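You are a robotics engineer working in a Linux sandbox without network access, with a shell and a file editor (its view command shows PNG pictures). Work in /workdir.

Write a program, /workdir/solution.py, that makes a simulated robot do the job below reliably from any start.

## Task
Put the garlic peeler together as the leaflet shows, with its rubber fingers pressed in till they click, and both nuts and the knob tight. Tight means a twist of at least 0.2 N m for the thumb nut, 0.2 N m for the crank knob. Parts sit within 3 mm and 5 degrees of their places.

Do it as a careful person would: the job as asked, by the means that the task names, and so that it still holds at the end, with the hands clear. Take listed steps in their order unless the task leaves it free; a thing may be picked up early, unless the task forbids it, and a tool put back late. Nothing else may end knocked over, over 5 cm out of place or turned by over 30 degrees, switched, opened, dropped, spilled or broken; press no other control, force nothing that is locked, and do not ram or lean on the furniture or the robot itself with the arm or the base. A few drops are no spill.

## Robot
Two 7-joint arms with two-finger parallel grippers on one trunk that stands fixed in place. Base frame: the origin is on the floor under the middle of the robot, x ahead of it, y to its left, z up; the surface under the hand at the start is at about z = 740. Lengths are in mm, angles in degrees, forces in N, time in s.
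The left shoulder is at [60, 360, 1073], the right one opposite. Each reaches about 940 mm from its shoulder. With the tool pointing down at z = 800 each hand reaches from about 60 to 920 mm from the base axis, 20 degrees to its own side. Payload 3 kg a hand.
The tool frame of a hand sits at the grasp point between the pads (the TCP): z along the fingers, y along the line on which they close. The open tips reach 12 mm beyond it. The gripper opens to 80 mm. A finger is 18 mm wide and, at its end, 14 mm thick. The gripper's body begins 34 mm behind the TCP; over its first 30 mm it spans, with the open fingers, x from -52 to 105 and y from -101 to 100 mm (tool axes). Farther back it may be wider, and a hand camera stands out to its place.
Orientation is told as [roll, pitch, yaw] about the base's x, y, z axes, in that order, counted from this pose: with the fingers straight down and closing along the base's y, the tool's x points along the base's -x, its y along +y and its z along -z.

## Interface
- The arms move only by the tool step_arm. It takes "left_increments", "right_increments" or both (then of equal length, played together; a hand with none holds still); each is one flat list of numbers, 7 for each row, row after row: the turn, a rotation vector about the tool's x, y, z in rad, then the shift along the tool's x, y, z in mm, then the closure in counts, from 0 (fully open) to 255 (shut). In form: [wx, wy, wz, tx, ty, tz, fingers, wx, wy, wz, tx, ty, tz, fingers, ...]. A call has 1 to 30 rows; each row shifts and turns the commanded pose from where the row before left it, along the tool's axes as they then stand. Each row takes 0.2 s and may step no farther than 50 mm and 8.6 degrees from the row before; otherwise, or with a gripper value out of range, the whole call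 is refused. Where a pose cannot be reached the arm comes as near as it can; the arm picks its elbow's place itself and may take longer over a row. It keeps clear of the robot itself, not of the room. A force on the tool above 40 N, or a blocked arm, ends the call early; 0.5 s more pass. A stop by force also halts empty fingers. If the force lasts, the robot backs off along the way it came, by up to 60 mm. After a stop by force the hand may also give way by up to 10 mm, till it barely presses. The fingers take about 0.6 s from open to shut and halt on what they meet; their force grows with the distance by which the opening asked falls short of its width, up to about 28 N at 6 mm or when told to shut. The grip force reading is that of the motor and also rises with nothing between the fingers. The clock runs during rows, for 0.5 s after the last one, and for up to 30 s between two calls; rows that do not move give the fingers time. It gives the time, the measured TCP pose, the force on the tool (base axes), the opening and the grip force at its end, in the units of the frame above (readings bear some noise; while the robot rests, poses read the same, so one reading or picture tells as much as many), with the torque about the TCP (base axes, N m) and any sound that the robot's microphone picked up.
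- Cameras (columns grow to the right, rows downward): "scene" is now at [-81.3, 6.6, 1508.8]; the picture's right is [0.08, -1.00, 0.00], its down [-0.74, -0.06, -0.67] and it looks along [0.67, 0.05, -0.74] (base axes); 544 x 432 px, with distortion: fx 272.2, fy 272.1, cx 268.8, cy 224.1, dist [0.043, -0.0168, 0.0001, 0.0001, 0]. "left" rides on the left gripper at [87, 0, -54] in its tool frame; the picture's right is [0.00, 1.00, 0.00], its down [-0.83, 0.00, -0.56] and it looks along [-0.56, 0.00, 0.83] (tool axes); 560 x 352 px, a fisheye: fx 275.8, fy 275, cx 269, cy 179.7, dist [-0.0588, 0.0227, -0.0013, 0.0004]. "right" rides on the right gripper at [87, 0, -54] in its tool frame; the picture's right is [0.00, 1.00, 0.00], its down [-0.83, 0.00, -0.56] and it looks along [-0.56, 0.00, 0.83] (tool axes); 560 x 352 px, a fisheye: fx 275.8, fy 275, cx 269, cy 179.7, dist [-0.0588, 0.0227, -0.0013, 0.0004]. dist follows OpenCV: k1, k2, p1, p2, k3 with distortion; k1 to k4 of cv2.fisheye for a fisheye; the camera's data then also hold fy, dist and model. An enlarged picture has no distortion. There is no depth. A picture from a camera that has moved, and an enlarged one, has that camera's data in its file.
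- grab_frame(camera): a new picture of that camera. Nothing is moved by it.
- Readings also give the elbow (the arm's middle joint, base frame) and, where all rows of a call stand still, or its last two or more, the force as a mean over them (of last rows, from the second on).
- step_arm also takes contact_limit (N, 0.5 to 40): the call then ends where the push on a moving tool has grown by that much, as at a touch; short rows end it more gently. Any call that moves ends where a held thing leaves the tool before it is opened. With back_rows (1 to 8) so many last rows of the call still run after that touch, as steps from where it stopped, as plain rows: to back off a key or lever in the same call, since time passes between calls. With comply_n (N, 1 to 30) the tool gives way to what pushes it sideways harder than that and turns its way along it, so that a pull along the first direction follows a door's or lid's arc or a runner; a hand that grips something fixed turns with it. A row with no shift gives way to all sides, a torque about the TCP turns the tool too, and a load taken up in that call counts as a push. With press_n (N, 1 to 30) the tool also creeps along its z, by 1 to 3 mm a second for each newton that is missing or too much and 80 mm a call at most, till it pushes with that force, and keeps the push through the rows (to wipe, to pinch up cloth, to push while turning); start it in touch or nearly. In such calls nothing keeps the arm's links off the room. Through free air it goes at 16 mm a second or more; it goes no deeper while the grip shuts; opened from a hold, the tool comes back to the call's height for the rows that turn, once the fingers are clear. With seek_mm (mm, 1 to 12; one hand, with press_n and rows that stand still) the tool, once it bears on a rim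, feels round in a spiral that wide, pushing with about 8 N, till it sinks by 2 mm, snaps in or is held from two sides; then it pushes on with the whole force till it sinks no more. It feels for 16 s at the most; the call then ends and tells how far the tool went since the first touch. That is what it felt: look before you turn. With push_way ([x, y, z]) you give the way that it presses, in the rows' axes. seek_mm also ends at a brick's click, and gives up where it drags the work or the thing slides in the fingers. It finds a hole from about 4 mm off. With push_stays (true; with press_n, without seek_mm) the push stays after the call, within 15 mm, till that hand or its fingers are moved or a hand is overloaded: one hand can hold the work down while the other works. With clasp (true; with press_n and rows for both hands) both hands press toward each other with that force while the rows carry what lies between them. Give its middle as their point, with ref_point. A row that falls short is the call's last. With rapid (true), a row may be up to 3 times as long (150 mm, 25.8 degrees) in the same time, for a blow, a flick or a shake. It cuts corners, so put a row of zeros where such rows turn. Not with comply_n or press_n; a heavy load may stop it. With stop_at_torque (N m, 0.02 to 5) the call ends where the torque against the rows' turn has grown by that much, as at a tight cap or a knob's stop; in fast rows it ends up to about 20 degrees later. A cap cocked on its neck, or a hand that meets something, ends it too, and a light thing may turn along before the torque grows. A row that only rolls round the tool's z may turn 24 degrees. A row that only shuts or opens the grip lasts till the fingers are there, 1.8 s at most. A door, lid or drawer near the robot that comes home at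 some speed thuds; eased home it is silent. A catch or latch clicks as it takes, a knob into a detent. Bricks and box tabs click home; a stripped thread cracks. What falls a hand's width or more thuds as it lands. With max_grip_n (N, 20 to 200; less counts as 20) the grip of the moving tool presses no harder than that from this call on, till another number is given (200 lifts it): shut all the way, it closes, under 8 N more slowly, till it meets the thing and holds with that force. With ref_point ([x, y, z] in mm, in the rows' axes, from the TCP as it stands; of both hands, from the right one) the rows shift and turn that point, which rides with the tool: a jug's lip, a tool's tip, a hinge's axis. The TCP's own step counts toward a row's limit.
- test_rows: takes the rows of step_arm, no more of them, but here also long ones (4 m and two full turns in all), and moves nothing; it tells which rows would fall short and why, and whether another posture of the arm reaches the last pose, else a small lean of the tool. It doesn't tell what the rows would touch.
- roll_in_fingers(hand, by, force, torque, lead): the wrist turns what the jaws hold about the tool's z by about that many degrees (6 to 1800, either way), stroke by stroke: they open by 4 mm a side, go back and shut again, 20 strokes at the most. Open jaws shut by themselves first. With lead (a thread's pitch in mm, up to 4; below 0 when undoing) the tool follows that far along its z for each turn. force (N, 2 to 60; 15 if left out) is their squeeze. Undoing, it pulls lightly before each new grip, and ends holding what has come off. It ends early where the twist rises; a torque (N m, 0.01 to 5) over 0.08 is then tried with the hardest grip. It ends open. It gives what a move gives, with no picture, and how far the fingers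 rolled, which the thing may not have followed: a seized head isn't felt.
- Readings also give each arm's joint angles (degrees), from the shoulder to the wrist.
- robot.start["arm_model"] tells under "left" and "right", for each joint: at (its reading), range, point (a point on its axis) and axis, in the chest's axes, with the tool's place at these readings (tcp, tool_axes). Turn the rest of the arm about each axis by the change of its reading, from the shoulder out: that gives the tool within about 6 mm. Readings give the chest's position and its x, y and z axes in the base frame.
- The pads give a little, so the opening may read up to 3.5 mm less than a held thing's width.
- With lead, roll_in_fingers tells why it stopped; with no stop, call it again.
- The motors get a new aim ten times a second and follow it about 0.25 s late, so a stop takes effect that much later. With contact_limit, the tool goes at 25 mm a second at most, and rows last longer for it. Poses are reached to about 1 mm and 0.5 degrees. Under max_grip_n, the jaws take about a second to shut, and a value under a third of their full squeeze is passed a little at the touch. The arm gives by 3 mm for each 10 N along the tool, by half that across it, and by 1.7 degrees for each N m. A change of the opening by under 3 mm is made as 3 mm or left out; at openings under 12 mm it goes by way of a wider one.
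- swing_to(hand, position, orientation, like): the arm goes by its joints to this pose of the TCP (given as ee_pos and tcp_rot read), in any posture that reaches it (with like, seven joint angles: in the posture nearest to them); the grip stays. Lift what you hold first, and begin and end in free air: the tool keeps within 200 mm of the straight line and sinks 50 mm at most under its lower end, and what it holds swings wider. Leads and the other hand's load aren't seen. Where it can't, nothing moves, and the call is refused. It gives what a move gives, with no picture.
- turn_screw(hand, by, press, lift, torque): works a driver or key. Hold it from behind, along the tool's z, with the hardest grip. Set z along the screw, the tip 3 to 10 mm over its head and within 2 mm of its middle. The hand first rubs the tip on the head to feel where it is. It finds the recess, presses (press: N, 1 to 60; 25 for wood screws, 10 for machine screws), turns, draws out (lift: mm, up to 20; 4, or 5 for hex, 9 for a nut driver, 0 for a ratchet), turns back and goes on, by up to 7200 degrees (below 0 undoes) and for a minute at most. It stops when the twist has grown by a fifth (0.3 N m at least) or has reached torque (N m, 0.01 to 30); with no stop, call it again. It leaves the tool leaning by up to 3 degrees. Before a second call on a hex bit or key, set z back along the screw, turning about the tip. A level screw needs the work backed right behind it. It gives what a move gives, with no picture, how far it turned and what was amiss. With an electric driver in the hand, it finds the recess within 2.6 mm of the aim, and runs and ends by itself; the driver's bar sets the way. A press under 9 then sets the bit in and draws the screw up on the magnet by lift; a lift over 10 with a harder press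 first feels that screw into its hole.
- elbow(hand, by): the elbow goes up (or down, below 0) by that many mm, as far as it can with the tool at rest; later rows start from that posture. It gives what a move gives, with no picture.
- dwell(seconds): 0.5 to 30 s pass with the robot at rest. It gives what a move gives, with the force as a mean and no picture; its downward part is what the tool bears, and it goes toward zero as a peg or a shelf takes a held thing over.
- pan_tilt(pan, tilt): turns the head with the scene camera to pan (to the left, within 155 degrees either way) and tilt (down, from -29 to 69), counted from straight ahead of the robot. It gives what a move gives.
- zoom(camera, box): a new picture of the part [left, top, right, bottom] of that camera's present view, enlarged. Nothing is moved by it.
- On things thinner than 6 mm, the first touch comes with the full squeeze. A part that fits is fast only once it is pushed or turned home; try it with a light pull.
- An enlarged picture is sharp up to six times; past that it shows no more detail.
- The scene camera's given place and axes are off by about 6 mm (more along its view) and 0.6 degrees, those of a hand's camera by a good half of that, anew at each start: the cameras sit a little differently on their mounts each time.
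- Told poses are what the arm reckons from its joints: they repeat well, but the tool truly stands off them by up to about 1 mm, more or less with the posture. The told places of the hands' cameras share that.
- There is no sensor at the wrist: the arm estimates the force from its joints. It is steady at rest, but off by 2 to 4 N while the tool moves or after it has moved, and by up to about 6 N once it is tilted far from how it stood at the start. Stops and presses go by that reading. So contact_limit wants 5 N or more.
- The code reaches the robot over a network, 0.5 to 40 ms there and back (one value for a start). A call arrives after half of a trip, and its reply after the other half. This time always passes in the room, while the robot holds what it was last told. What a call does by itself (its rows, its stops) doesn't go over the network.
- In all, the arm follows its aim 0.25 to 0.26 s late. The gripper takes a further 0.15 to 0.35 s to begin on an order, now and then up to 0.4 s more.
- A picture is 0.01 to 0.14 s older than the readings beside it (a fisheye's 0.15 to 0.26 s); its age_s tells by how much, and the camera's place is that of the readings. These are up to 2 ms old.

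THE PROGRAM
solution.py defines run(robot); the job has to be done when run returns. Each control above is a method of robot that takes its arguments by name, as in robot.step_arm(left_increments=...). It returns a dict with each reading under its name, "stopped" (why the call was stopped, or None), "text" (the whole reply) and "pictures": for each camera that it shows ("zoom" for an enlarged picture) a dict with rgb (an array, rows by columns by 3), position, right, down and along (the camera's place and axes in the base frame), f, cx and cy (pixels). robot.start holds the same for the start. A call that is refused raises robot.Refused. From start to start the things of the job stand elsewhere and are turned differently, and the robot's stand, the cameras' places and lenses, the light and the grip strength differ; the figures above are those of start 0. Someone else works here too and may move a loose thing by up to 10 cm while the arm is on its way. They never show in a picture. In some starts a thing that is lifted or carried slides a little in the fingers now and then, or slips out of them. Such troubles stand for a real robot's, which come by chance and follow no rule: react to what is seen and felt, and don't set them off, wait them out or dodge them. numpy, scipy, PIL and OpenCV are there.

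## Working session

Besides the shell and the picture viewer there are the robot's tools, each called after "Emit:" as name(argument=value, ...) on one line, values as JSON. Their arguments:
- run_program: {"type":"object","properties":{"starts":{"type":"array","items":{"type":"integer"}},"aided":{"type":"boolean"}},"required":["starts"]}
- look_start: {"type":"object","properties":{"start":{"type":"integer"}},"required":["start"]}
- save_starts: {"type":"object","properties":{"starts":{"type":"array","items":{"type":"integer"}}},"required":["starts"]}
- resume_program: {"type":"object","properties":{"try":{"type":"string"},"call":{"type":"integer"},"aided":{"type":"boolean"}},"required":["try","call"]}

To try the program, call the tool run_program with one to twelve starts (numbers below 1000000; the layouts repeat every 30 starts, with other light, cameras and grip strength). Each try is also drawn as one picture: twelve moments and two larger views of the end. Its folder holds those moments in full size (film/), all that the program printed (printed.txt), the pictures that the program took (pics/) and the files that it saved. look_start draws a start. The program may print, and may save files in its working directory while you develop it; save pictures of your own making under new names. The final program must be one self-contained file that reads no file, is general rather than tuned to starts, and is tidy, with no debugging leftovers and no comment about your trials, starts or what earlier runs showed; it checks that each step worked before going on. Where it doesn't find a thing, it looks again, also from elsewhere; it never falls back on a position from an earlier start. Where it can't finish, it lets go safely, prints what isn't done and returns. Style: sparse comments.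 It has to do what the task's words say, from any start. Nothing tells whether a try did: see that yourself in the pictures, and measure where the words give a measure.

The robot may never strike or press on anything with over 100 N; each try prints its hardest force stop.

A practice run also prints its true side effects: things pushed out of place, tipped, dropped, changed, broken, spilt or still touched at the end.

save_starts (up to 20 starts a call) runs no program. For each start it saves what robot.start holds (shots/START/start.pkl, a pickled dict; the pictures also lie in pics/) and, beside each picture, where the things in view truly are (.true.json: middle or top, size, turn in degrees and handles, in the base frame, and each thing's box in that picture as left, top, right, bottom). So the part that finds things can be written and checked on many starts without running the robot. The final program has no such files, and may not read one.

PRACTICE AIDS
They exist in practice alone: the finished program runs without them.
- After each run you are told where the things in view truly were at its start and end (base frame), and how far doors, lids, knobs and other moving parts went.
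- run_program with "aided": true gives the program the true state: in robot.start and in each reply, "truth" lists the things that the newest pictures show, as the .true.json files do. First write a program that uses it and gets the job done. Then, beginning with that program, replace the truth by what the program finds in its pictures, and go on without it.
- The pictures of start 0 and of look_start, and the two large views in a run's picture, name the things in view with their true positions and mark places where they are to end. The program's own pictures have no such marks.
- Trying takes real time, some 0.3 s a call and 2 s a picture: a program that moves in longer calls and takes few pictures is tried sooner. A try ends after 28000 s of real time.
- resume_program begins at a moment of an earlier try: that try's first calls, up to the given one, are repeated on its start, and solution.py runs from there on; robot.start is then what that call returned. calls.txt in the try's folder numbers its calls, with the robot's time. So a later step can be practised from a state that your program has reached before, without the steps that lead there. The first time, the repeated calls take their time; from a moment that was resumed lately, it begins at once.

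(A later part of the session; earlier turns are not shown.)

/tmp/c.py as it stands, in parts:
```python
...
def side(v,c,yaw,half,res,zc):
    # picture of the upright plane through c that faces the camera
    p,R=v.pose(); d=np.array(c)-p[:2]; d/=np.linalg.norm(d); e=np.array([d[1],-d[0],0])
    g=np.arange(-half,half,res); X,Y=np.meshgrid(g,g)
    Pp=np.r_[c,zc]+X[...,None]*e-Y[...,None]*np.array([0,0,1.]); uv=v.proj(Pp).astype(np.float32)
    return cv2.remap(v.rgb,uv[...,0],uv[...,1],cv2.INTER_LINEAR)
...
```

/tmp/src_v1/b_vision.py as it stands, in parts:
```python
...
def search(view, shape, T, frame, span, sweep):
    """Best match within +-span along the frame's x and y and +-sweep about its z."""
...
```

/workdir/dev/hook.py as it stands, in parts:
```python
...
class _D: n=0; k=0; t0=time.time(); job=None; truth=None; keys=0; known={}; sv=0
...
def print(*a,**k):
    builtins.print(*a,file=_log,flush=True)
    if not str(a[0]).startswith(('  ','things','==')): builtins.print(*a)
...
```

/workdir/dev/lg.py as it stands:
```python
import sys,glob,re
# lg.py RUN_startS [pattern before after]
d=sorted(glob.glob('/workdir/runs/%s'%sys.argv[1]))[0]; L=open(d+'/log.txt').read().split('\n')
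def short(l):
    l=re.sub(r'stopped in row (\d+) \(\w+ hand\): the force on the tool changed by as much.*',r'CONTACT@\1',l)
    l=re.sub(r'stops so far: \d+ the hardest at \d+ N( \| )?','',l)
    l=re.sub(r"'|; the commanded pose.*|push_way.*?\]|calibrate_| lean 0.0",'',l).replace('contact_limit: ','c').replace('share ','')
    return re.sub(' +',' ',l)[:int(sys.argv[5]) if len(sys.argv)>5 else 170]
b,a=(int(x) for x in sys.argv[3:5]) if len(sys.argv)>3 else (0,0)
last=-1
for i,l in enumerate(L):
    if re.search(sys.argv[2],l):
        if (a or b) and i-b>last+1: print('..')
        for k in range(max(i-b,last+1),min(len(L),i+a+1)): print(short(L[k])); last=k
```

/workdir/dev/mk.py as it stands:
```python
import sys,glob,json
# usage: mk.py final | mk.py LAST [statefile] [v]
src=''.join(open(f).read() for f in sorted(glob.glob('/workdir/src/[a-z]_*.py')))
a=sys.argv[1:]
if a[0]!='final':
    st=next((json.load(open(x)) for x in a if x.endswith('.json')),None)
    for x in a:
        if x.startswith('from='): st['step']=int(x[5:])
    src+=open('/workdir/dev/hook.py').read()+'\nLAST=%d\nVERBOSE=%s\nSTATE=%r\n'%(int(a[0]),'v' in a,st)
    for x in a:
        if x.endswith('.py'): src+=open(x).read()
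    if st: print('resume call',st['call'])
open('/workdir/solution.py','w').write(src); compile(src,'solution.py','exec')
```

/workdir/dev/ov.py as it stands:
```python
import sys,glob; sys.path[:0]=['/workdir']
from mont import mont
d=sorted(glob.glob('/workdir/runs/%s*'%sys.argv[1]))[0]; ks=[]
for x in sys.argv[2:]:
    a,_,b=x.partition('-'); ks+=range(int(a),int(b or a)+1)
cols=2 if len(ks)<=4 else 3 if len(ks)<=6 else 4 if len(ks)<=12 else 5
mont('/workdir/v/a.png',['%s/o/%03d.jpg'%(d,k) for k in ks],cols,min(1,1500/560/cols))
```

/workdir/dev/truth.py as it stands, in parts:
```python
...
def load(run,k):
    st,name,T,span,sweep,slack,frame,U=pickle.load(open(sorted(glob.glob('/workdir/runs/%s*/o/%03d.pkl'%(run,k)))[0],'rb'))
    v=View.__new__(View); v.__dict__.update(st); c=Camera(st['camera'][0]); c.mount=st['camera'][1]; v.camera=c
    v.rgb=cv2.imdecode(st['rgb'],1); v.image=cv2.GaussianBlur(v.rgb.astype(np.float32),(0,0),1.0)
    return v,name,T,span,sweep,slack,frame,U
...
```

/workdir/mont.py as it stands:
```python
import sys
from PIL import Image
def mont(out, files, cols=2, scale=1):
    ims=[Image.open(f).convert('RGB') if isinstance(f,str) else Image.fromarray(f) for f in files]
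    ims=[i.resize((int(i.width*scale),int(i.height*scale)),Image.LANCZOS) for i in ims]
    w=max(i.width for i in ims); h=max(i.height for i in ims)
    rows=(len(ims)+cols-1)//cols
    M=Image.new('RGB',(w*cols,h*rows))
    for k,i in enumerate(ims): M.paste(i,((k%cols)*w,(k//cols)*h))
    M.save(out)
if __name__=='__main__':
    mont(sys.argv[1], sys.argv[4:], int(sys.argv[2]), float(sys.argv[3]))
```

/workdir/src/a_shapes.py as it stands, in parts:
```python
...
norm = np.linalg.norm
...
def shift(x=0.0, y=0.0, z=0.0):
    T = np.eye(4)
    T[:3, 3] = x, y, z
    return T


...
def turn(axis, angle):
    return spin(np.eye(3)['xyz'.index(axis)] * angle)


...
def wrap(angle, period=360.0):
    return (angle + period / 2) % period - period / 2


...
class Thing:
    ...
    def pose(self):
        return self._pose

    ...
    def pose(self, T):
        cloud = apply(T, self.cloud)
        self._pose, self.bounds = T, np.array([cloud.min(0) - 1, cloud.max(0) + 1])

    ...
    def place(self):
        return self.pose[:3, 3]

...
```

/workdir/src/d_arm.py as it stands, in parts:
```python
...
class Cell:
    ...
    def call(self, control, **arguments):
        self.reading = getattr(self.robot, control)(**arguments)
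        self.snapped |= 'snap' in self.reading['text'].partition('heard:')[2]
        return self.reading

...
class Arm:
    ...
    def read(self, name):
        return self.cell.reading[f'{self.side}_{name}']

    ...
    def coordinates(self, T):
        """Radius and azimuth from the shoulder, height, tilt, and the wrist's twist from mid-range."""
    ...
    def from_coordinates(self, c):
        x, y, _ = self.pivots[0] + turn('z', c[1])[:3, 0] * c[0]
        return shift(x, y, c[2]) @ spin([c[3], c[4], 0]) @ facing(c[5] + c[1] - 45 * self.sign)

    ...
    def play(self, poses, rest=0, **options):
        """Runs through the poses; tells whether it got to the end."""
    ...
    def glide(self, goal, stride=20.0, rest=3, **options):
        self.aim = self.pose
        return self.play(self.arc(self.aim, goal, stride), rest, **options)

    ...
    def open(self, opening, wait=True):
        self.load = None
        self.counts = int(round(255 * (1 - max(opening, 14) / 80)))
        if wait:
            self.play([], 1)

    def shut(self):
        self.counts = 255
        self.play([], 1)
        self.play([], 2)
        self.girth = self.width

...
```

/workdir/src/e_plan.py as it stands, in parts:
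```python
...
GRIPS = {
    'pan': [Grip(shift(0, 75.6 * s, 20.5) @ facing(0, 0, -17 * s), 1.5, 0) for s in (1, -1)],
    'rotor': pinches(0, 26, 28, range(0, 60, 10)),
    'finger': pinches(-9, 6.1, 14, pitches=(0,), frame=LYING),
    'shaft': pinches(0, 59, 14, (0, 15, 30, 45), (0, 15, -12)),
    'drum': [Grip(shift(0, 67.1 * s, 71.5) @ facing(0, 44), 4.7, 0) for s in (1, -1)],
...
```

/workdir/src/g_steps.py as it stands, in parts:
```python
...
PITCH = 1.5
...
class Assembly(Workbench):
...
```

```bash
cd /workdir; cat > /tmp/x1.py <<'EOF'
def _tr(name,near):
    tr=_D.job.reading.get('truth') or []
    tr=tr if isinstance(tr,list) else tr.get('things',[])
    c=[t for t in tr if t['name']==name and norm(np.array(t['centre'])[:2]-near[:2])<130]
    c.sort(key=lambda t:norm(np.array(t['centre'])[:2]-near[:2]))
    return c[0] if c else None
def _st(arm):
    n=_tr('thumb nut',arm.pose[:3,3]); b=_tr('peeler base',arm.pose[:3,3])
    return 'nut %s base %s'%(n and (n['centre'],n['yaw']), b and (b['centre'][:2],b['yaw']))
def _probe(arm,n=14):
    start=arm.pose; arm.aim=start
    arm.play([arm.aim@turn('z',a) for a in(-4,-8)],1); arm.play([arm.aim@turn('z',a) for a in(4,8)],3)
    m0=arm.read('moment')[2]; c=arm.counts; arm.shut(); y0=arm.read('tcp_rot')[2]
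    out=['m0 %.2f shut %.2f w%.1f g%.0f'%(m0,arm.read('moment')[2],arm.width,arm.read('gripper_force'))]
    for k in range(n):
        arm.play([arm.aim@turn('z',3)],3)
        t=_tr('thumb nut',arm.pose[:3,3])
        out.append('%d:%.2f/%s/%.1f'%(wrap(y0-arm.read('tcp_rot')[2]),arm.read('moment')[2],t and int(t['yaw']),arm.width))
    arm.counts=c; arm.play([],3); out.append('open %.2f'%arm.read('moment')[2]); arm.glide(start)
    print('  P',' '.join(out),_st(arm))
def _turn_down(self,arm,goal):
    thing,left=arm.load,arm.load.place[2]-goal[2,3]
    upright=arm.coordinates(goal@GRIPS[thing.kind][0].tool)*(1,1,1,0,0,0)+(0,0,0,0,0,40)
    stops=0
    for _ in range(7):
        arm.open(42,wait=False)
        reply=self.call('roll_in_fingers',hand=arm.side,by=720,force=25,torque=0.3,lead=PITCH)
        print('  R',reply['fingers rolled'],reply['stopped'],reply[arm.side+'_moment'],_st(arm))
        left-=PITCH*reply['fingers rolled']/360
        arm.glide(shift(z=max(left,0))@arm.from_coordinates(upright))
        stops+=bool(reply['stopped'])
        if stops==2: break
    _probe(arm); _probe(arm)
Assembly.turn_down=_turn_down
EOF
python dev/mk.py 13 runs/027_start9/state11.json /tmp/x1.py
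```

```text
resume call 608
```

Emit:
resume_program(try="027_start9", call=608, aided=true)

```text
start 9: the program ran to its end; ended at 1744 s after 152 calls; force stops 0; side effects: none; picture: runs/028_start9/film.png
truly, at the start (base frame, mm): peeler base middle [593.0, 144.0, 798.0], turned -99.0 degrees; skin pan middle [598.0, 462.0, 751.0], turned 88.0 degrees; peeler rotor middle [369.0, 378.0, 757.0], turned -130.0 degrees; drive shaft middle [390.0, -147.0, 790.0], turned -90.0 degrees; peeling drum middle [598.0, -93.0, 776.0], turned -95.0 degrees; bearing bar middle [455.0, 138.0, 757.0], turned -92.0 degrees; brass bush middle [595.0, 337.0, 749.0], turned -101.0 degrees; peeler crank middle [396.0, 513.0, 764.0], turned -151.0 degrees; rubber finger middle [339.0, -208.0, 747.0], turned -80.0 degrees; rubber finger middle [300.0, -58.0, 747.0], turned -142.0 degrees; rubber finger middle [375.0, 55.0, 747.0], turned 102.0 degrees; rubber finger middle [477.0, -46.0, 747.0], turned 110.0 degrees; rubber finger middle [433.0, -195.0, 747.0], turned -126.0 degrees; rubber finger middle [313.0, -149.0, 747.0], turned 71.0 degrees; thumb nut middle [506.0, 340.0, 748.0], turned 98.0 degrees; thumb nut middle [319.0, 66.0, 748.0], turned -122.0 degrees
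truly, at the end (base frame, mm): peeler base middle [592.0, 144.0, 798.0], turned -99.0 degrees; skin pan middle [593.0, 144.0, 766.0], turned -29.0 degrees; peeler rotor middle [592.0, 144.0, 782.0], turned -158.0 degrees; drive shaft middle [592.0, 144.0, 830.0], turned -37.0 degrees; peeling drum middle [593.0, 144.0, 794.0], turned -87.0 degrees; bearing bar middle [592.0, 144.0, 837.0], turned -99.0 degrees; brass bush middle [595.0, 337.0, 749.0], turned -101.0 degrees; peeler crank middle [396.0, 513.0, 764.0], turned -151.0 degrees; rubber finger middle [554.0, 129.0, 787.0], turned 85.0 degrees; rubber finger middle [625.0, 119.0, 787.0], turned 111.0 degrees; rubber finger middle [631.0, 159.0, 787.0], turned -128.0 degrees; rubber finger middle [560.0, 170.0, 787.0], turned 99.0 degrees; rubber finger middle [587.0, 104.0, 787.0], turned 24.0 degrees; rubber finger middle [598.0, 185.0, 787.0], turned -42.0 degrees; thumb nut middle [607.0, 241.0, 850.0], turned 32.0 degrees; thumb nut middle [577.0, 47.0, 850.0], turned -177.0 degrees
all done, real 2417
```

```bash
cd /workdir; grep -E '^  (R|P) |== step|lower left|pressed' runs/028_start9/log.txt | cut -c1-420
```

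```text
== step 11 nut call 608 t 1157 real 1066
  > lower left [-0.3 -0.1  8.4] tilt 0.3 F[0.1, -0.9, 3.1]
  > pressed snap False left [-0.3 -0.1  8.4] tilt 0.3 F[0.1, -0.9, 3.1]
  R 720.0 None [0.17, 0.05, -0.15] nut ([608.0, 241.0, 855.0], 50.0) base ([593.0, 144.0], -99.0)
  R 720.0 None [-0.11, 0.06, 0.0] nut ([608.0, 241.0, 853.0], 51.0) base ([593.0, 144.0], -99.0)
  R 720.0 None [0.17, 0.05, -0.04] nut ([608.0, 241.0, 850.0], 52.0) base ([593.0, 144.0], -99.0)
  R 11.0 the twist at the wrist rose to the torque asked for [0.01, 0.07, -0.12] nut ([608.0, 241.0, 850.0], 38.0) base ([593.0, 144.0], -99.0)
  R 463.0 the twist at the wrist rose to the torque asked for [0.0, 0.29, -0.08] nut ([607.0, 241.0, 850.0], 35.0) base ([593.0, 144.0], -99.0)
  P m0 0.03 shut 0.03 w26.6 g23 2:0.06/35/26.9 5:0.03/35/26.9 9:-0.07/35/26.9 12:-0.04/35/26.9 15:0.01/35/26.9 18:-0.03/35/26.6 21:-0.15/35/26.3 23:0.14/34/26.3 26:0.06/34/26.3 29:0.26/34/26.6 33:0.27/34/26.9 36:0.25/34/26.9 39:-0.03/34/26.9 42:0.19/33/26.9 open -0.02 nut ([607.0, 241.0, 850.0], 33.0) base ([593.0, 144.0], -99.0)
  P m0 -0.07 shut -0.07 w26.6 g23 2:-0.01/33/26.9 6:0.12/33/26.9 9:0.15/33/26.9 11:0.22/33/26.9 15:0.07/33/26.9 18:-0.08/33/26.6 21:-0.06/33/26.6 24:0.16/33/26.3 26:0.18/33/26.3 29:0.16/33/26.6 32:0.17/33/26.9 36:0.22/32/26.9 39:0.17/32/26.9 42:0.01/32/26.9 open -0.11 nut ([607.0, 241.0, 850.0], 32.0) base ([593.0, 144.0], -99.0)
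== step 12 nut call 682 t 1465 real 1769
  > lower left [0.1 0.  7.8] tilt 0.1 F[-1.0, -1.0, -0.2]
  > pressed snap False left [0.1 0.  7.8] tilt 0.1 F[-1.0, -1.0, -0.2]
  R 720.0 None [0.14, -0.42, 0.08] nut ([578.0, 47.0, 855.0], -159.0) base ([592.0, 144.0], -99.0)
  R 720.0 None [0.04, -0.25, -0.01] nut ([577.0, 47.0, 853.0], -161.0) base ([592.0, 144.0], -99.0)
  R 720.0 None [0.1, -0.21, 0.08] nut ([577.0, 47.0, 850.0], -162.0) base ([592.0, 144.0], -99.0)
  R 1.0 the twist at the wrist rose to the torque asked for [0.24, -0.17, 0.13] nut ([577.0, 47.0, 850.0], -170.0) base ([592.0, 144.0], -99.0)
  R 1.0 the twist at the wrist rose to the torque asked for [-0.01, -0.16, 0.05] nut ([577.0, 47.0, 850.0], -173.0) base ([592.0, 144.0], -99.0)
  P m0 -0.03 shut -0.09 w26.9 g23 2:0.16/-173/26.9 5:0.03/-173/26.6 8:0.06/-173/26.3 11:0.12/-173/26.3 14:0.50/-175/26.3 17:0.40/-176/26.6 20:0.41/-176/26.6 23:0.41/-176/26.9 26:0.39/-177/26.9 29:0.25/-177/26.9 32:0.23/-177/26.9 35:0.05/-177/26.9 38:0.16/-177/26.6 41:0.09/-177/26.3 open 0.01 nut ([577.0, 47.0, 850.0], -177.0) base ([592.0, 144.0], -99.0)
  P m0 0.05 shut 0.05 w26.9 g23 3:0.08/-177/26.9 5:0.07/-177/26.9 9:0.02/-177/26.6 11:-0.02/-177/26.3 14:0.13/-177/26.3 17:0.28/-177/26.3 20:0.43/-177/26.6 23:0.20/-177/26.9 26:0.11/-177/26.9 29:0.20/-177/26.9 32:0.23/-177/26.9 36:0.05/-177/26.9 38:-0.04/-177/26.9 42:0.14/-177/26.6 open 0.07 nut ([577.0, 47.0, 850.0], -177.0) base ([592.0, 144.0], -99.0)
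```

```bash
cd /workdir
python dev/lg.py 027_start1 'Lost' 14 6 190 | head -40; echo; python dev/lg.py 027_start2 'slid in|falls short\)' 3 0 170 | grep -v '^Trouble'
```

```text
..
 #116 t228 elbow l {hand: left by: 400} p[430.2 84.6 915.2] e[-0.0 -0.3 0.3] F[0 -1 -2] w28.0 [-63 10 93 150 78 30 -131] 
 [32] r check_hold finger 0.60 d[ 0.6 -0.6 0.2] r[-0. -0.9 0. ] -> [431.7 3.2 816.9] yaw -89.8 lean 47.3
 [33] r check_hold finger 0.64 d[-2.5 2.1 0.3] r[ 0.1 -0.1 -1.5] -> [431.5 5.7 816.8] yaw -89.7 lean 44.8
 TRUTH {name: rubber finger, centre: [579.0, 113.0, 846.0], yaw: 122.0, tilt: 2, foot_top_z: [825.0, 866.0]}
 [34] r spot rotor 0.94 d[-1.2 1.1 -2.9] r[-0. -0. 0.] -> [585.5 100.7 762.1] yaw 30.4
 [35] r check_hold finger 0.68 d[-0.4 -0.1 -0. ] r[-0.5 0.6 -0.8] -> [620.5 79.5 782.9] yaw -58.6 lean 1.0
 #126 t247 r {c9} p[621.7 77.3 806.6] e[0.8 0.2 3.7] F[-2 0 3] w12.6 CONTACT@10
 > lower left [0.1 0.6 2.7] tilt 0.3 F[-1.5, -0.4, 2.9]
 #127 t249 r {c18} p[622.2 77.6 806.0] e[0.5 0.3 14.4] F[0 -1 5] w12.6 CONTACT@10
 #128 t253 r {c30} p[624.3 80.9 801.8] e[2.1 3.3 16.8] F[-7 -2 31] w12.9 
 TRUTH {name: rubber finger, centre: [640.0, 118.0, 782.0], yaw: 34.0, tilt: 91, foot_top_z: [773.0, 791.0]}
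 #136 t267 r {c34} p[621.1 80.4 803.3] e[0.0 0.0 0.3] F[0 0 2] w0.0 
 > pressed snap False left [ 0.1 2.2 -0.6] tilt 2.3 F[-0.4, 0.6, 1.8]
 [36] r spot finger 0.06 d[ 3.9 4.7 -0.2] r[ 0. -0. -0.] -> [625. 85.1 766.8] yaw -59.6
 !! Lost(the finger is not where it was) spot:1227 < fit:1618
Trouble: the finger is not where it was
 #145 t282 dwell r {seconds: 0.5} p[251.9 -699.3 1100.8] e[1.9 0.7 0.8] F[-1 -1 -1] w14.0 
 #153 t288 elbow l {hand: left by: 400} p[249.4 699.5 1100.6] e[-0.6 -0.5 0.6] F[1 0 -2] w28.0 [-163 68 124 139 -51 93 14] 
 #156 t295 elbow l {hand: left by: 400} p[528.7 200.3 902.8] e[0.3 0.4 0.4] F[0 -1 -1] w28.0 [-44 10 56 145 -72 13 79] 
 #159 t299 elbow l {hand: left by: 400} p[529.3 439.7 901.8] e[0.9 -0.2 -0.6] F[0 -2 -1] w28.0 [-77 8 58 154 -35 -3 15] 
 #161 t304 elbow r {hand: right by: 400} p[252.1 -699.0 1100.6] e[2.1 1.0 0.6] F[-2 0 0] w14.0 [-50 -30 -10 143 -5 66 -26] 

..
 TRUTH {name: peeler rotor, centre: [697.0, 58.0, 808.0], yaw: -148.0, tilt: 20, foot_top_z: [763.0, 853.0]}
 [22] r check_hold rotor 0.31 d[-2.1 0.1 0.1] r[ 0.1 -1. -2.1] -> [695.9 58.5 789.7] yaw 37.7 lean 0.8
 [23] r check_hold rotor 0.98 d[ 0.1 -0.6 -0. ] r[-0.3 2.7 19.9] -> [698.7 64.5 791.8] yaw 31.4 lean 19.6
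 !! Trouble(the rotor has slid in the hand) check_hold:1301 < insert:1539 < fit:1613
..
 TRUTH {name: peeler rotor, centre: [698.0, 58.0, 811.0], yaw: -84.0, tilt: 22, foot_top_z: [763.0, 858.0]}
 [28] r check_hold rotor 0.22 d[-2.5 -0.2 0.1] r[-0.4 -1.5 -2.4] -> [697.6 58.9 792.4] yaw 38.6 lean 1.6
 [29] r check_hold rotor 0.98 d[-0.2 -0.7 0. ] r[-0.3 2.9 22. ] -> [700.4 65.1 794.9] yaw 31.4 lean 22.2
 !! Trouble(the rotor has slid in the hand) check_hold:1301 < insert:1539 < fit:1613
..
 [33] r spot boss 0.88 d[ 0.2 -0. 1. ] r[-0. 0. -0.] -> [696.8 56.4 740.9] yaw 96.1
 [34] r check_hold rotor 0.23 d[ 0.8 -0.3 -0. ] r[ 0.4 -0.2 -4.7] -> [696.7 55.4 792.3] yaw 40.7 lean 0.6
 [35] r check_hold rotor 0.99 d[ 2.6 0.2 -0.1] r[ 0.3 -0.1 19.8] -> [699.1 61.8 793.5] yaw 34.8 lean 19.9
 !! Trouble(the rotor has slid in the hand) check_hold:1301 < insert:1539 < fit:1613
```

```bash
cd /workdir; python dev/lg.py 027_start2 '== step 1 ' 0 46 150 | grep -v 'elbow\|dwell\|things\|^Trouble\| both' | head -40; python dev/ov.py 027_start2 20-23
```

```text
..
== step 1 rotor call 71 t 135 real 139
 [18] r spot rotor 0.98 d[-0.6 1.1 0.5] r[-0. -0. -0.5] -> [493.6 260.6 740.5] yaw 29.6
 [19] r spot rotor 0.95 d[-0.2 -0.1 0.1] r[-0. -0. 0.] -> [493.5 260.4 740.6] yaw 89.6
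 #80 t159 r {c9} p[492.9 260.3 767.4] e[-0.6 -0.2 0.2] F[2 0 0] w37.9 
 > grasp rotor [494. 260. 741.] w28.0/28.0 cost 0.0 gap 28.0
 [20] r check_hold rotor 0.82 d[ 0.6 1.4 -0.1] r[-0.1 0. -0. ] -> [492.8 259.6 780.3] yaw 89.7 lean 0.5
 TRUTH {name: peeler rotor, centre: [666.0, 126.0, 870.0], yaw: -144.0, tilt: 6, foot_top_z: [845.0, 896.0]}
 [21] r spot boss 0.89 d[-0.9 0.3 1.1] r[-0. 0. 0.] -> [696.7 56.3 741. ] yaw 96.1
 TRUTH {name: peeler rotor, centre: [697.0, 58.0, 808.0], yaw: -148.0, tilt: 20, foot_top_z: [763.0, 853.0]}
 [22] r check_hold rotor 0.31 d[-2.1 0.1 0.1] r[ 0.1 -1. -2.1] -> [695.9 58.5 789.7] yaw 37.7 lean 0.8
 [23] r check_hold rotor 0.98 d[ 0.1 -0.6 -0. ] r[-0.3 2.7 19.9] -> [698.7 64.5 791.8] yaw 31.4 lean 19.6
 !! Trouble(the rotor has slid in the hand) check_hold:1301 < insert:1539 < fit:1613
 TRUTH {name: peeler rotor, centre: [493.0, 261.0, 797.0], yaw: -30.0, tilt: 0, foot_top_z: [780.0, 815.0]}
 #94 t188 r {c9} p[492.7 261.3 766.5] e[-0.3 0.3 1.1] F[3 -2 4] w28.0 
 > lower left [-0. 0.1 -0.3] tilt 0.2 F[3.2, -1.5, 4.1]
 > put down at [494. 260. 741.]
 [24] r spot rotor 0.97 d[-0.8 1. 0.4] r[-0. -0. -0.3] -> [492.3 261.7 740.4] yaw -30.5
 [25] r spot rotor 0.96 d[0.3 0.1 0.2] r[-0. -0. -0.] -> [492.6 261.8 740.6] yaw 89.4
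 #118 t230 r {c9} p[492.7 262.1 766.4] e[0.2 0.3 0.5] F[0 0 0] w38.0 
 > grasp rotor [493. 262. 741.] w28.0/28.0 cost 0.0 gap 28.0
 [26] r check_hold rotor 0.82 d[ 0.4 0.5 -0.1] r[-0.2 -0. -0.1] -> [491.6 261. 781. ] yaw 89.5
 [27] r spot boss 0.86 d[-0.1 0.1 0.8] r[-0. 0. 0.] -> [696.6 56.4 740.8] yaw 96.1
 TRUTH {name: peeler rotor, centre: [698.0, 58.0, 811.0], yaw: -84.0, tilt: 22, foot_top_z: [763.0, 858.0]}
 [28] r check_hold rotor 0.22 d[-2.5 -0.2 0.1] r[-0.4 -1.5 -2.4] -> [697.6 58.9 792.4] yaw 38.6 lean 1.6
 [29] r check_hold rotor 0.98 d[-0.2 -0.7 0. ] r[-0.3 2.9 22. ] -> [700.4 65.1 794.9] yaw 31.4 lean 22.2
 !! Trouble(the rotor has slid in the hand) check_hold:1301 < insert:1539 < fit:1613
 TRUTH {name: peeler rotor, centre: [494.0, 263.0, 799.0], yaw: 29.0, tilt: 1, foot_top_z: [780.0, 817.0]}
 #132 t259 r {c9} p[492.5 263.3 765.5] e[0.0 0.6 1.4] F[1 -2 4] w28.0 
 > lower left [ 0.2 0.7 -0.1] tilt 0.3 F[1.3, -2.5, 4.5]
 TRUTH {name: peeler rotor, centre: [493.0, 263.0, 757.0], yaw: 30.0, tilt: 0, foot_top_z: [740.0, 775.0]}
 > put down at [493. 262. 741.]
 [30] r spot rotor 0.99 d[-0.7 1. 0.6] r[-0. -0. -0.3] -> [491.2 263.7 740.6] yaw -30.7
 [31] r spot rotor 0.94 d[ 0.2 -0.1 0.1] r[-0. -0. -0.] -> [491.5 263.6 740.7] yaw 89.3
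 #155 t298 r {c9} p[491.5 263.7 766.3] e[0.1 0.0 -0.0] F[2 1 2] w38.0 
 > grasp rotor [491. 264. 741.] w28.0/28.0 cost 0.0 gap 28.0
 [32] r check_hold rotor 0.83 d[ 0.2 0.9 -0.1] r[-0.2 -0. -0.1] -> [490.1 263.2 780.6] yaw 89.3 lean 0.5
 [33] r spot boss 0.88 d[ 0.2 -0. 1. ] r[-0. 0. -0.] -> [696.8 56.4 740.9] yaw 96.1
```

View /workdir/v/a.png

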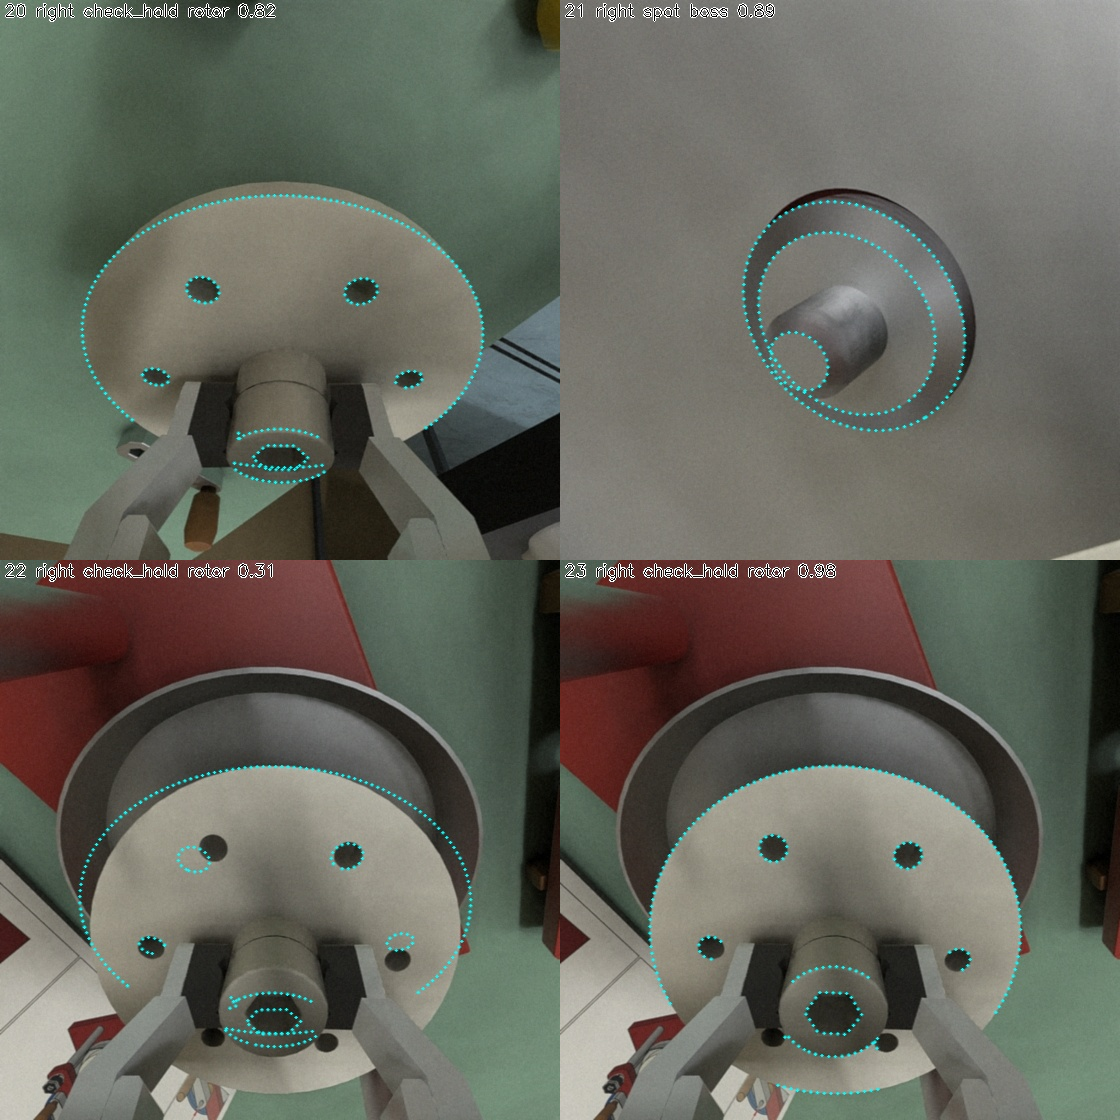

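```bash
cd /workdir; python dev/lg.py 027_start1 '\[2[6-9]\]|\[3[01]\]|calib ' 0 1 150 | head -24; python dev/ov.py 027_start1 30-35
```

```text
..
 calib left misfit 0.15 [ 1.16 1.76 -4.63] [-0.12 -0.09 -0.2 ] [385.7 311.1 739.4] yaw -28.2
 [5] l spot base 0.91 d[10. -1.8 -0.8] r[-0. -0. 0.1] -> [586.2 99.8 739.1] yaw 90.1
..
 calib right misfit 0.54 [-4.29 -1.13 -4.99] [0.03 0.44 0.52] [ 390.2 -137. 738.6] yaw -90.2
 calib scene misfit 1.09 [-2.3 -6.31 -7.58] [-0.02 0.32 0.19] [378.3 309.2 740. ] yaw -28.1
 > things [(leaflet, [742, 158]), (base, [586, 100]), (bar, [463, 99]), (rails, [463, 99]), (block, [390, -137]), (shaft, [390, -199]), (rotor, [385, 
..
 [26] l spot finger 1.00 d[0.9 1.1 0.6] r[ 0. -0. -0.1] -> [314.2 32.8 748.7] yaw -120.5 lean 92.2
 [27] l spot finger 0.38 d[0.9 1. 0.5] r[ 0. -0. -0.5] -> [293.7 -1.6 748.6] yaw 59.1 lean 92.2
 [28] l spot finger 1.00 d[0.5 0.8 0.4] r[0. 0. 0.] -> [314.7 33.6 749.1] yaw -120.4 lean 92.2
 both 0.79 d[-0.5 -0.8 -0.8] -> [314.2 32.8 748.3] yaw -120.4 lean 92.2
..
 [29] l check_hold finger 0.85 d[-0.6 -0.3 0.1] r[-0. -0.3 0.8] -> [430.4 4.4 817.6] yaw -90.0 lean 46.9
 [30] r receive finger 0.98 d[ 0.9 -0.8 0.4] r[-0.2 -0. -0. ] -> [430.8 3.4 817.3] yaw -89.9 lean 46.9
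 [31] r receive finger 0.96 d[ 0.2 -0.4 0.8] r[-0.1 -0.1 -0. ] -> [431.2 3.9 816.7] yaw -89.9 lean 47.1
 both 0.75 d[-0.7 0.4 0.4] -> [431. 4.4 816.6] yaw -90.0 lean 46.4
```

View /workdir/v/a.png

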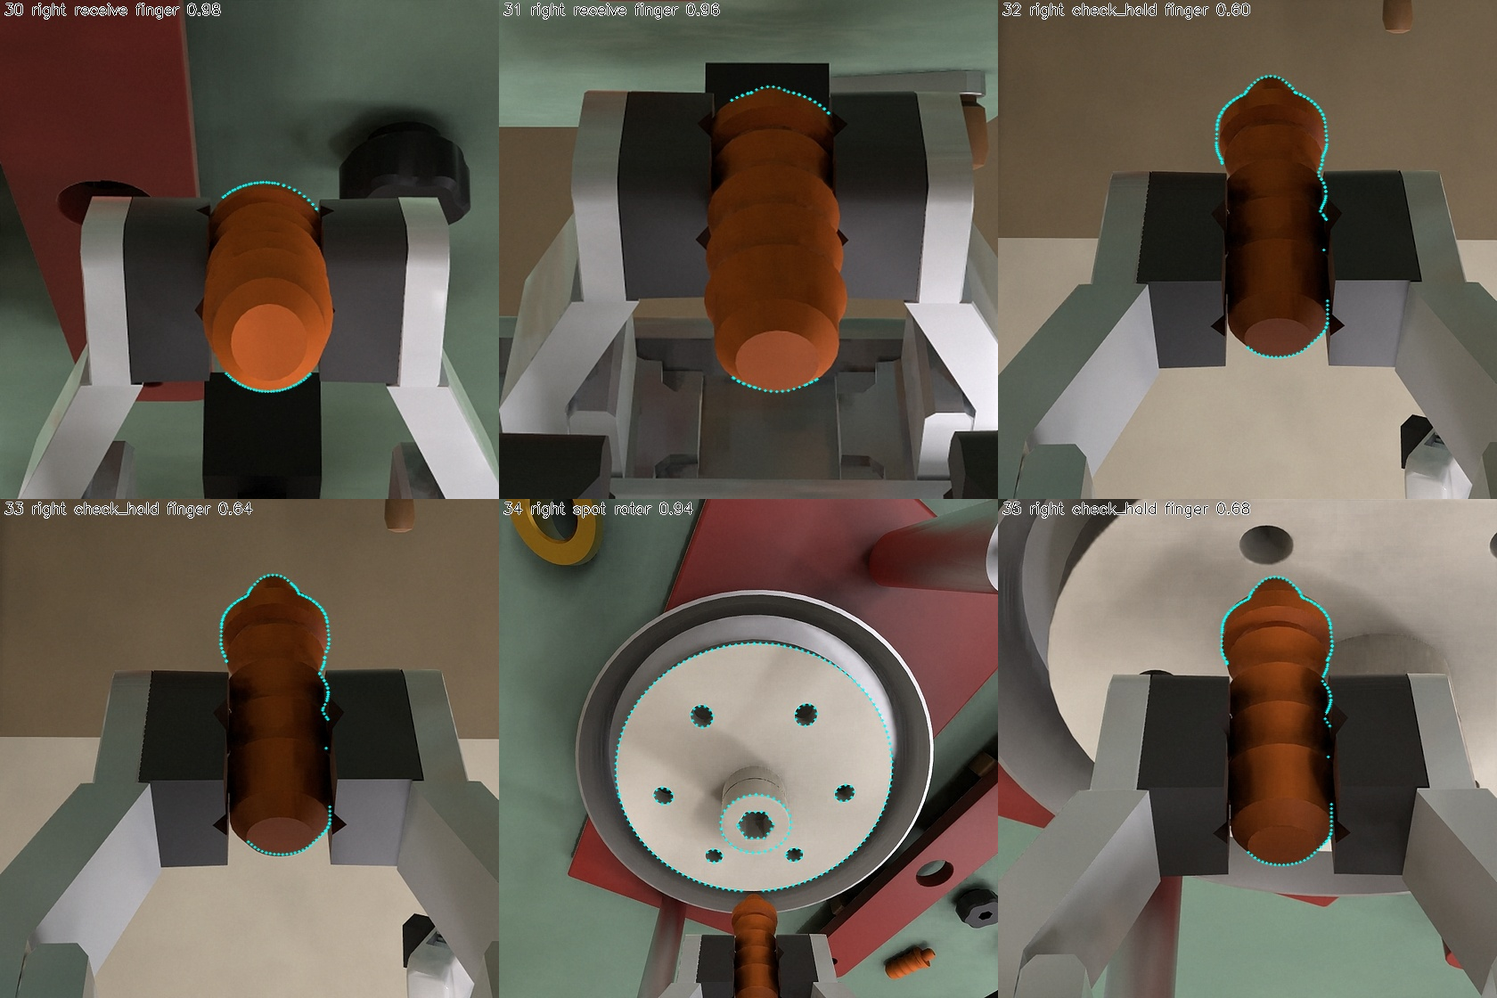

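```bash
cd /workdir; python - <<'EOF'
import glob,re,numpy as np
for f in sorted(glob.glob('runs/02[67]*/log.txt')):
    L=open(f).read(); out=f[5:-8].ljust(12)
    for side in('left','right'):
        m=re.search(r'(\w+) share[^\n]*\n  calib %s misfit ([\d.]+) \[(.*?)\] \[(.*?)\] \[(.*?)\]'%side,L)
        dz=[float(x.split()[2]) for x in re.findall(r'\] %s spot rotor share 0.[89]\d d\[(.*?)\]'%side[0],L)]
        out+=' | %s %s mis %s z%s mz%5.1f rotor dz %s'%(side[0],m[1],m[2],m[5].split()[2],float(m[3].split()[2]),np.round(np.median(dz),1) if dz else '')
    print(out)
EOF
grep -h 'calibrate_hand' runs/027_start1/log.txt | cut -c1-150; python dev/ov.py 027_start1 6-9
```

```text
026_start0   | l rotor mis 0.14 z739.5 mz -2.9 rotor dz -0.7 | r block mis 0.09 z739.7 mz -4.7 rotor dz -0.3
026_start13  | l rotor mis 0.19 z739.6 mz -3.0 rotor dz -0.5 | r block mis 0.09 z740. mz  0.8 rotor dz -0.4
026_start3   | l rotor mis 0.14 z739.7 mz -0.8 rotor dz -0.1 | r block mis 0.16 z740.1 mz  1.8 rotor dz -0.4
026_start5   | l rotor mis 0.16 z739.4 mz -1.4 rotor dz -0.6 | r block mis 0.16 z740.1 mz  1.4 rotor dz 0.1
027_start1   | l rotor mis 0.15 z739.4 mz -4.6 rotor dz  | r block mis 0.54 z738.6 mz -5.0 rotor dz -2.8
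027_start10  | l rotor mis 0.14 z739.5 mz -7.0 rotor dz -0.6 | r block mis 0.15 z740. mz  5.2 rotor dz -0.5
027_start2   | l rotor mis 0.14 z739.3 mz  0.1 rotor dz -1.0 | r block mis 0.13 z740. mz  6.2 rotor dz 0.4
027_start4   | l rotor mis 0.16 z739.4 mz  1.2 rotor dz -0.9 | r block mis 0.16 z739.9 mz -2.9 rotor dz -0.5
027_start6   | l rotor mis 0.16 z739.3 mz -4.0 rotor dz -1.0 | r block mis 0.57 z739.3 mz -6.2 rotor dz -1.8
027_start7   | l rotor mis 0.17 z739.2 mz  1.3 rotor dz -0.8 | r block mis 0.15 z740.1 mz -1.0 rotor dz -0.2
027_start8   | l rotor mis 0.14 z739.9 mz  0.9 rotor dz 0.0 | r block mis 0.21 z739.6 mz  1.3 rotor dz -1.1
027_start9   | l rotor mis 0.10 z739.9 mz  2.8 rotor dz -0.3 | r block mis 0.10 z739.6 mz  5.5 rotor dz -1.0
  [1] l calibrate_hand rotor share 1.00 d[ 7.5  0.8 -5.5] r[-0.   0.  -0.2] -> [385.9 310.  734.4] yaw -28.3 lean 0.0
  [2] l calibrate_hand rotor share 0.97 d[-1.5  0.5 -5.4] r[ 0.2  0.  -0. ] -> [384.3 310.6 734.6] yaw -28.3 lean 0.2
  [3] l calibrate_hand rotor share 0.95 d[ 0.4  0.1 -5.6] r[ 0.3 -0.1  0. ] -> [384.8 310.8 734.4] yaw -28.3 lean 0.3
  [4] l calibrate_hand rotor share 0.87 d[-0.3  0.3 -5.8] r[-0.  -0.3  0. ] -> [384.6 311.1 734.2] yaw -28.3 lean 0.3
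  [6] r calibrate_hand block share 0.99 d[10.  -3.8 -5.5] r[-0.3 -0.  -0. ] -> [ 394.8 -136.6  734.4] yaw -89.8 lean 0.3
  [7] r calibrate_hand block share 1.00 d[-4.2  3.  -7.3] r[-0.1 -0.2  0. ] -> [ 390.7 -133.7  732.7] yaw -89.8 lean 0.2
  [8] r calibrate_hand block share 1.00 d[-0.9  1.1 -7. ] r[-0.1 -0.2 -0.1] -> [ 389.9 -132.7  733. ] yaw -89.8 lean 0.3
  [9] r calibrate_hand block share 0.75 d[-2.1 -6.6 -1.6] r[ 0.5 -1.9 -0.3] -> [ 388.4 -139.1  738.5] yaw -90.1 lean 1.9
```

View /workdir/v/a.png

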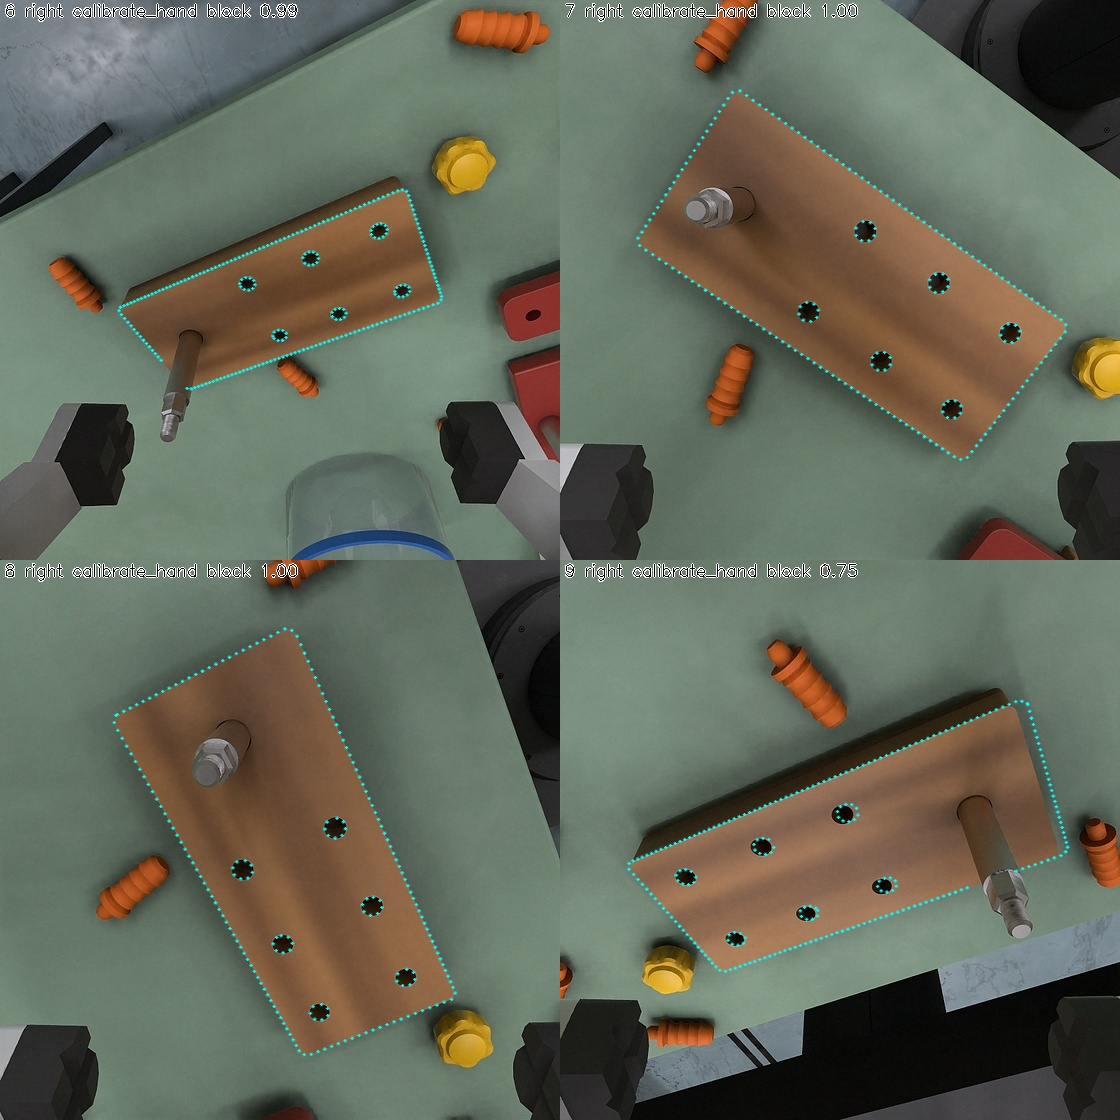

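```bash
cd /workdir; F='elbow\|dwell\|things\|^Trouble'; python dev/lg.py 027_start4 'slid in.*<|falls short\)' 5 3 160 | grep -v "$F"; echo ---2; python dev/lg.py 027_start2 'falls short\)|gripped\)' 4 2 160 | grep -v "$F"; echo ---6; python dev/lg.py 027_start6 'reach\)' 5 0 160 | grep -v "$F"
```

```text
..
 [38] l receive finger 1.00 d[ 0.5 0.1 -0.9] r[-0. -0.3 0. ] -> [470.4 -0.9 818.4] yaw 89.9 lean 46.5
 both 0.95 d[-0.3 -0.1 0.3] -> [470.4 -1.3 818.3] yaw 89.9 lean 46.4
 #160 t287 l {c8} p[470.0 24.1 842.1] e[0.2 0.5 0.6] F[0 2 4] w28.0 
 [39] l check_hold finger 0.63 d[-0.7 -1.2 0. ] r[-0.2 0.1 -0.3] -> [470. -1.4 818.4] yaw 90.4 lean 46.3
 [40] l check_hold finger 0.71 d[ 1. -0.7 1. ] r[ 0.3 0.1 18.2] -> [470. -5.9 826.8] yaw 88.5 lean 64.5
 !! Trouble(the finger has slid in the hand) check_hold:1301 < insert:1533 < fit:1613
 #171 t310 l {c9} p[449.5 1.0 772.6] e[-0.4 1.2 1.5] F[-2 0 5] w12.5 
---2
---6
```

```bash
cd /workdir; F='elbow\|dwell\|things\|^Trouble'; echo ---9; python dev/lg.py 027_start9 'finger is not where it was\)' 6 1 160 | grep -v "$F"; echo ---10; python dev/lg.py 027_start10 'finger is not where it was\)|gripped\)|slipped.*<' 5 1 200 | grep -v "$F"; echo ---8;  python dev/lg.py 027_start8 'slid in.*<' 6 0 160 | grep -v "$F" | head -8
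```

```text
---9
---10
..
 [107] l spot drum 0.95 d[-0.3 0.6 0.7] r[-0. 0. -0.] -> [ 693.7 -195.3 740.7] yaw -1.9
 [108] l spot drum 0.95 d[-0.2 -0. 0.2] r[-0. 0. -0.] -> [ 693.5 -195.3 741. ] yaw -151.9
 both 0.95 d[ 0.1 -0. -0.1] -> [ 693.6 -195.3 740.9] yaw -151.9
 #489 t849 l {c9} p[662.1 -135.9 811.9] e[0.1 0.2 0.2] F[1 -2 -1] w14.8 
 #492 t853 l p[662.5 -136.4 837.2] e[0.5 -0.3 0.5] F[1 -2 -1] w0.0 stopped in row 5 (left hand): the held thing left the tool
 !! Lost(the drum slipped out of the fingers) check_load:832 < play:822 < slide:843 < grasp:1281 < g:1740 < take:1261 < fetch:1458 < fit:1611
---8
..
 [14] l spot boss 0.83 d[0.4 0.7 0.8] r[ 0. -0. 0.] -> [712. 94. 740.8] yaw 87.3
 [15] l check_hold pan 0.22 d[-0.4 -2.2 -0. ] r[0.2 1. 0.2] -> [710.9 94.8 793.3] yaw -92.4 lean 1.6
 [16] l check_hold pan 0.22 d[-0.5 -3.3 0.4] r[ 0.4 0.1 17.3] -> [710.3 81.7 799.3] yaw -97.8 lean 15.9
 [17] l check_hold pan 0.22 d[-7.3 8.1 0.3] r[-0.1 0. 18.5] -> [713.4 71.8 781.7] yaw -98.1 lean 17.1
 [18] l check_hold pan 0.20 d[-7.7 1.8 -0.2] r[ 0.1 0. 16.9] -> [712.1 70.5 779.5] yaw -97.6 lean 15.5
 [19] l check_hold pan 0.18 d[-7.2 -7.4 -0. ] r[ 0.1 0. 17.3] -> [708.9 68.3 780.7] yaw -97.8 lean 15.9
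 !! Trouble(the pan has slid in the hand) check_hold:1301 < insert:1539 < fit:1613
```

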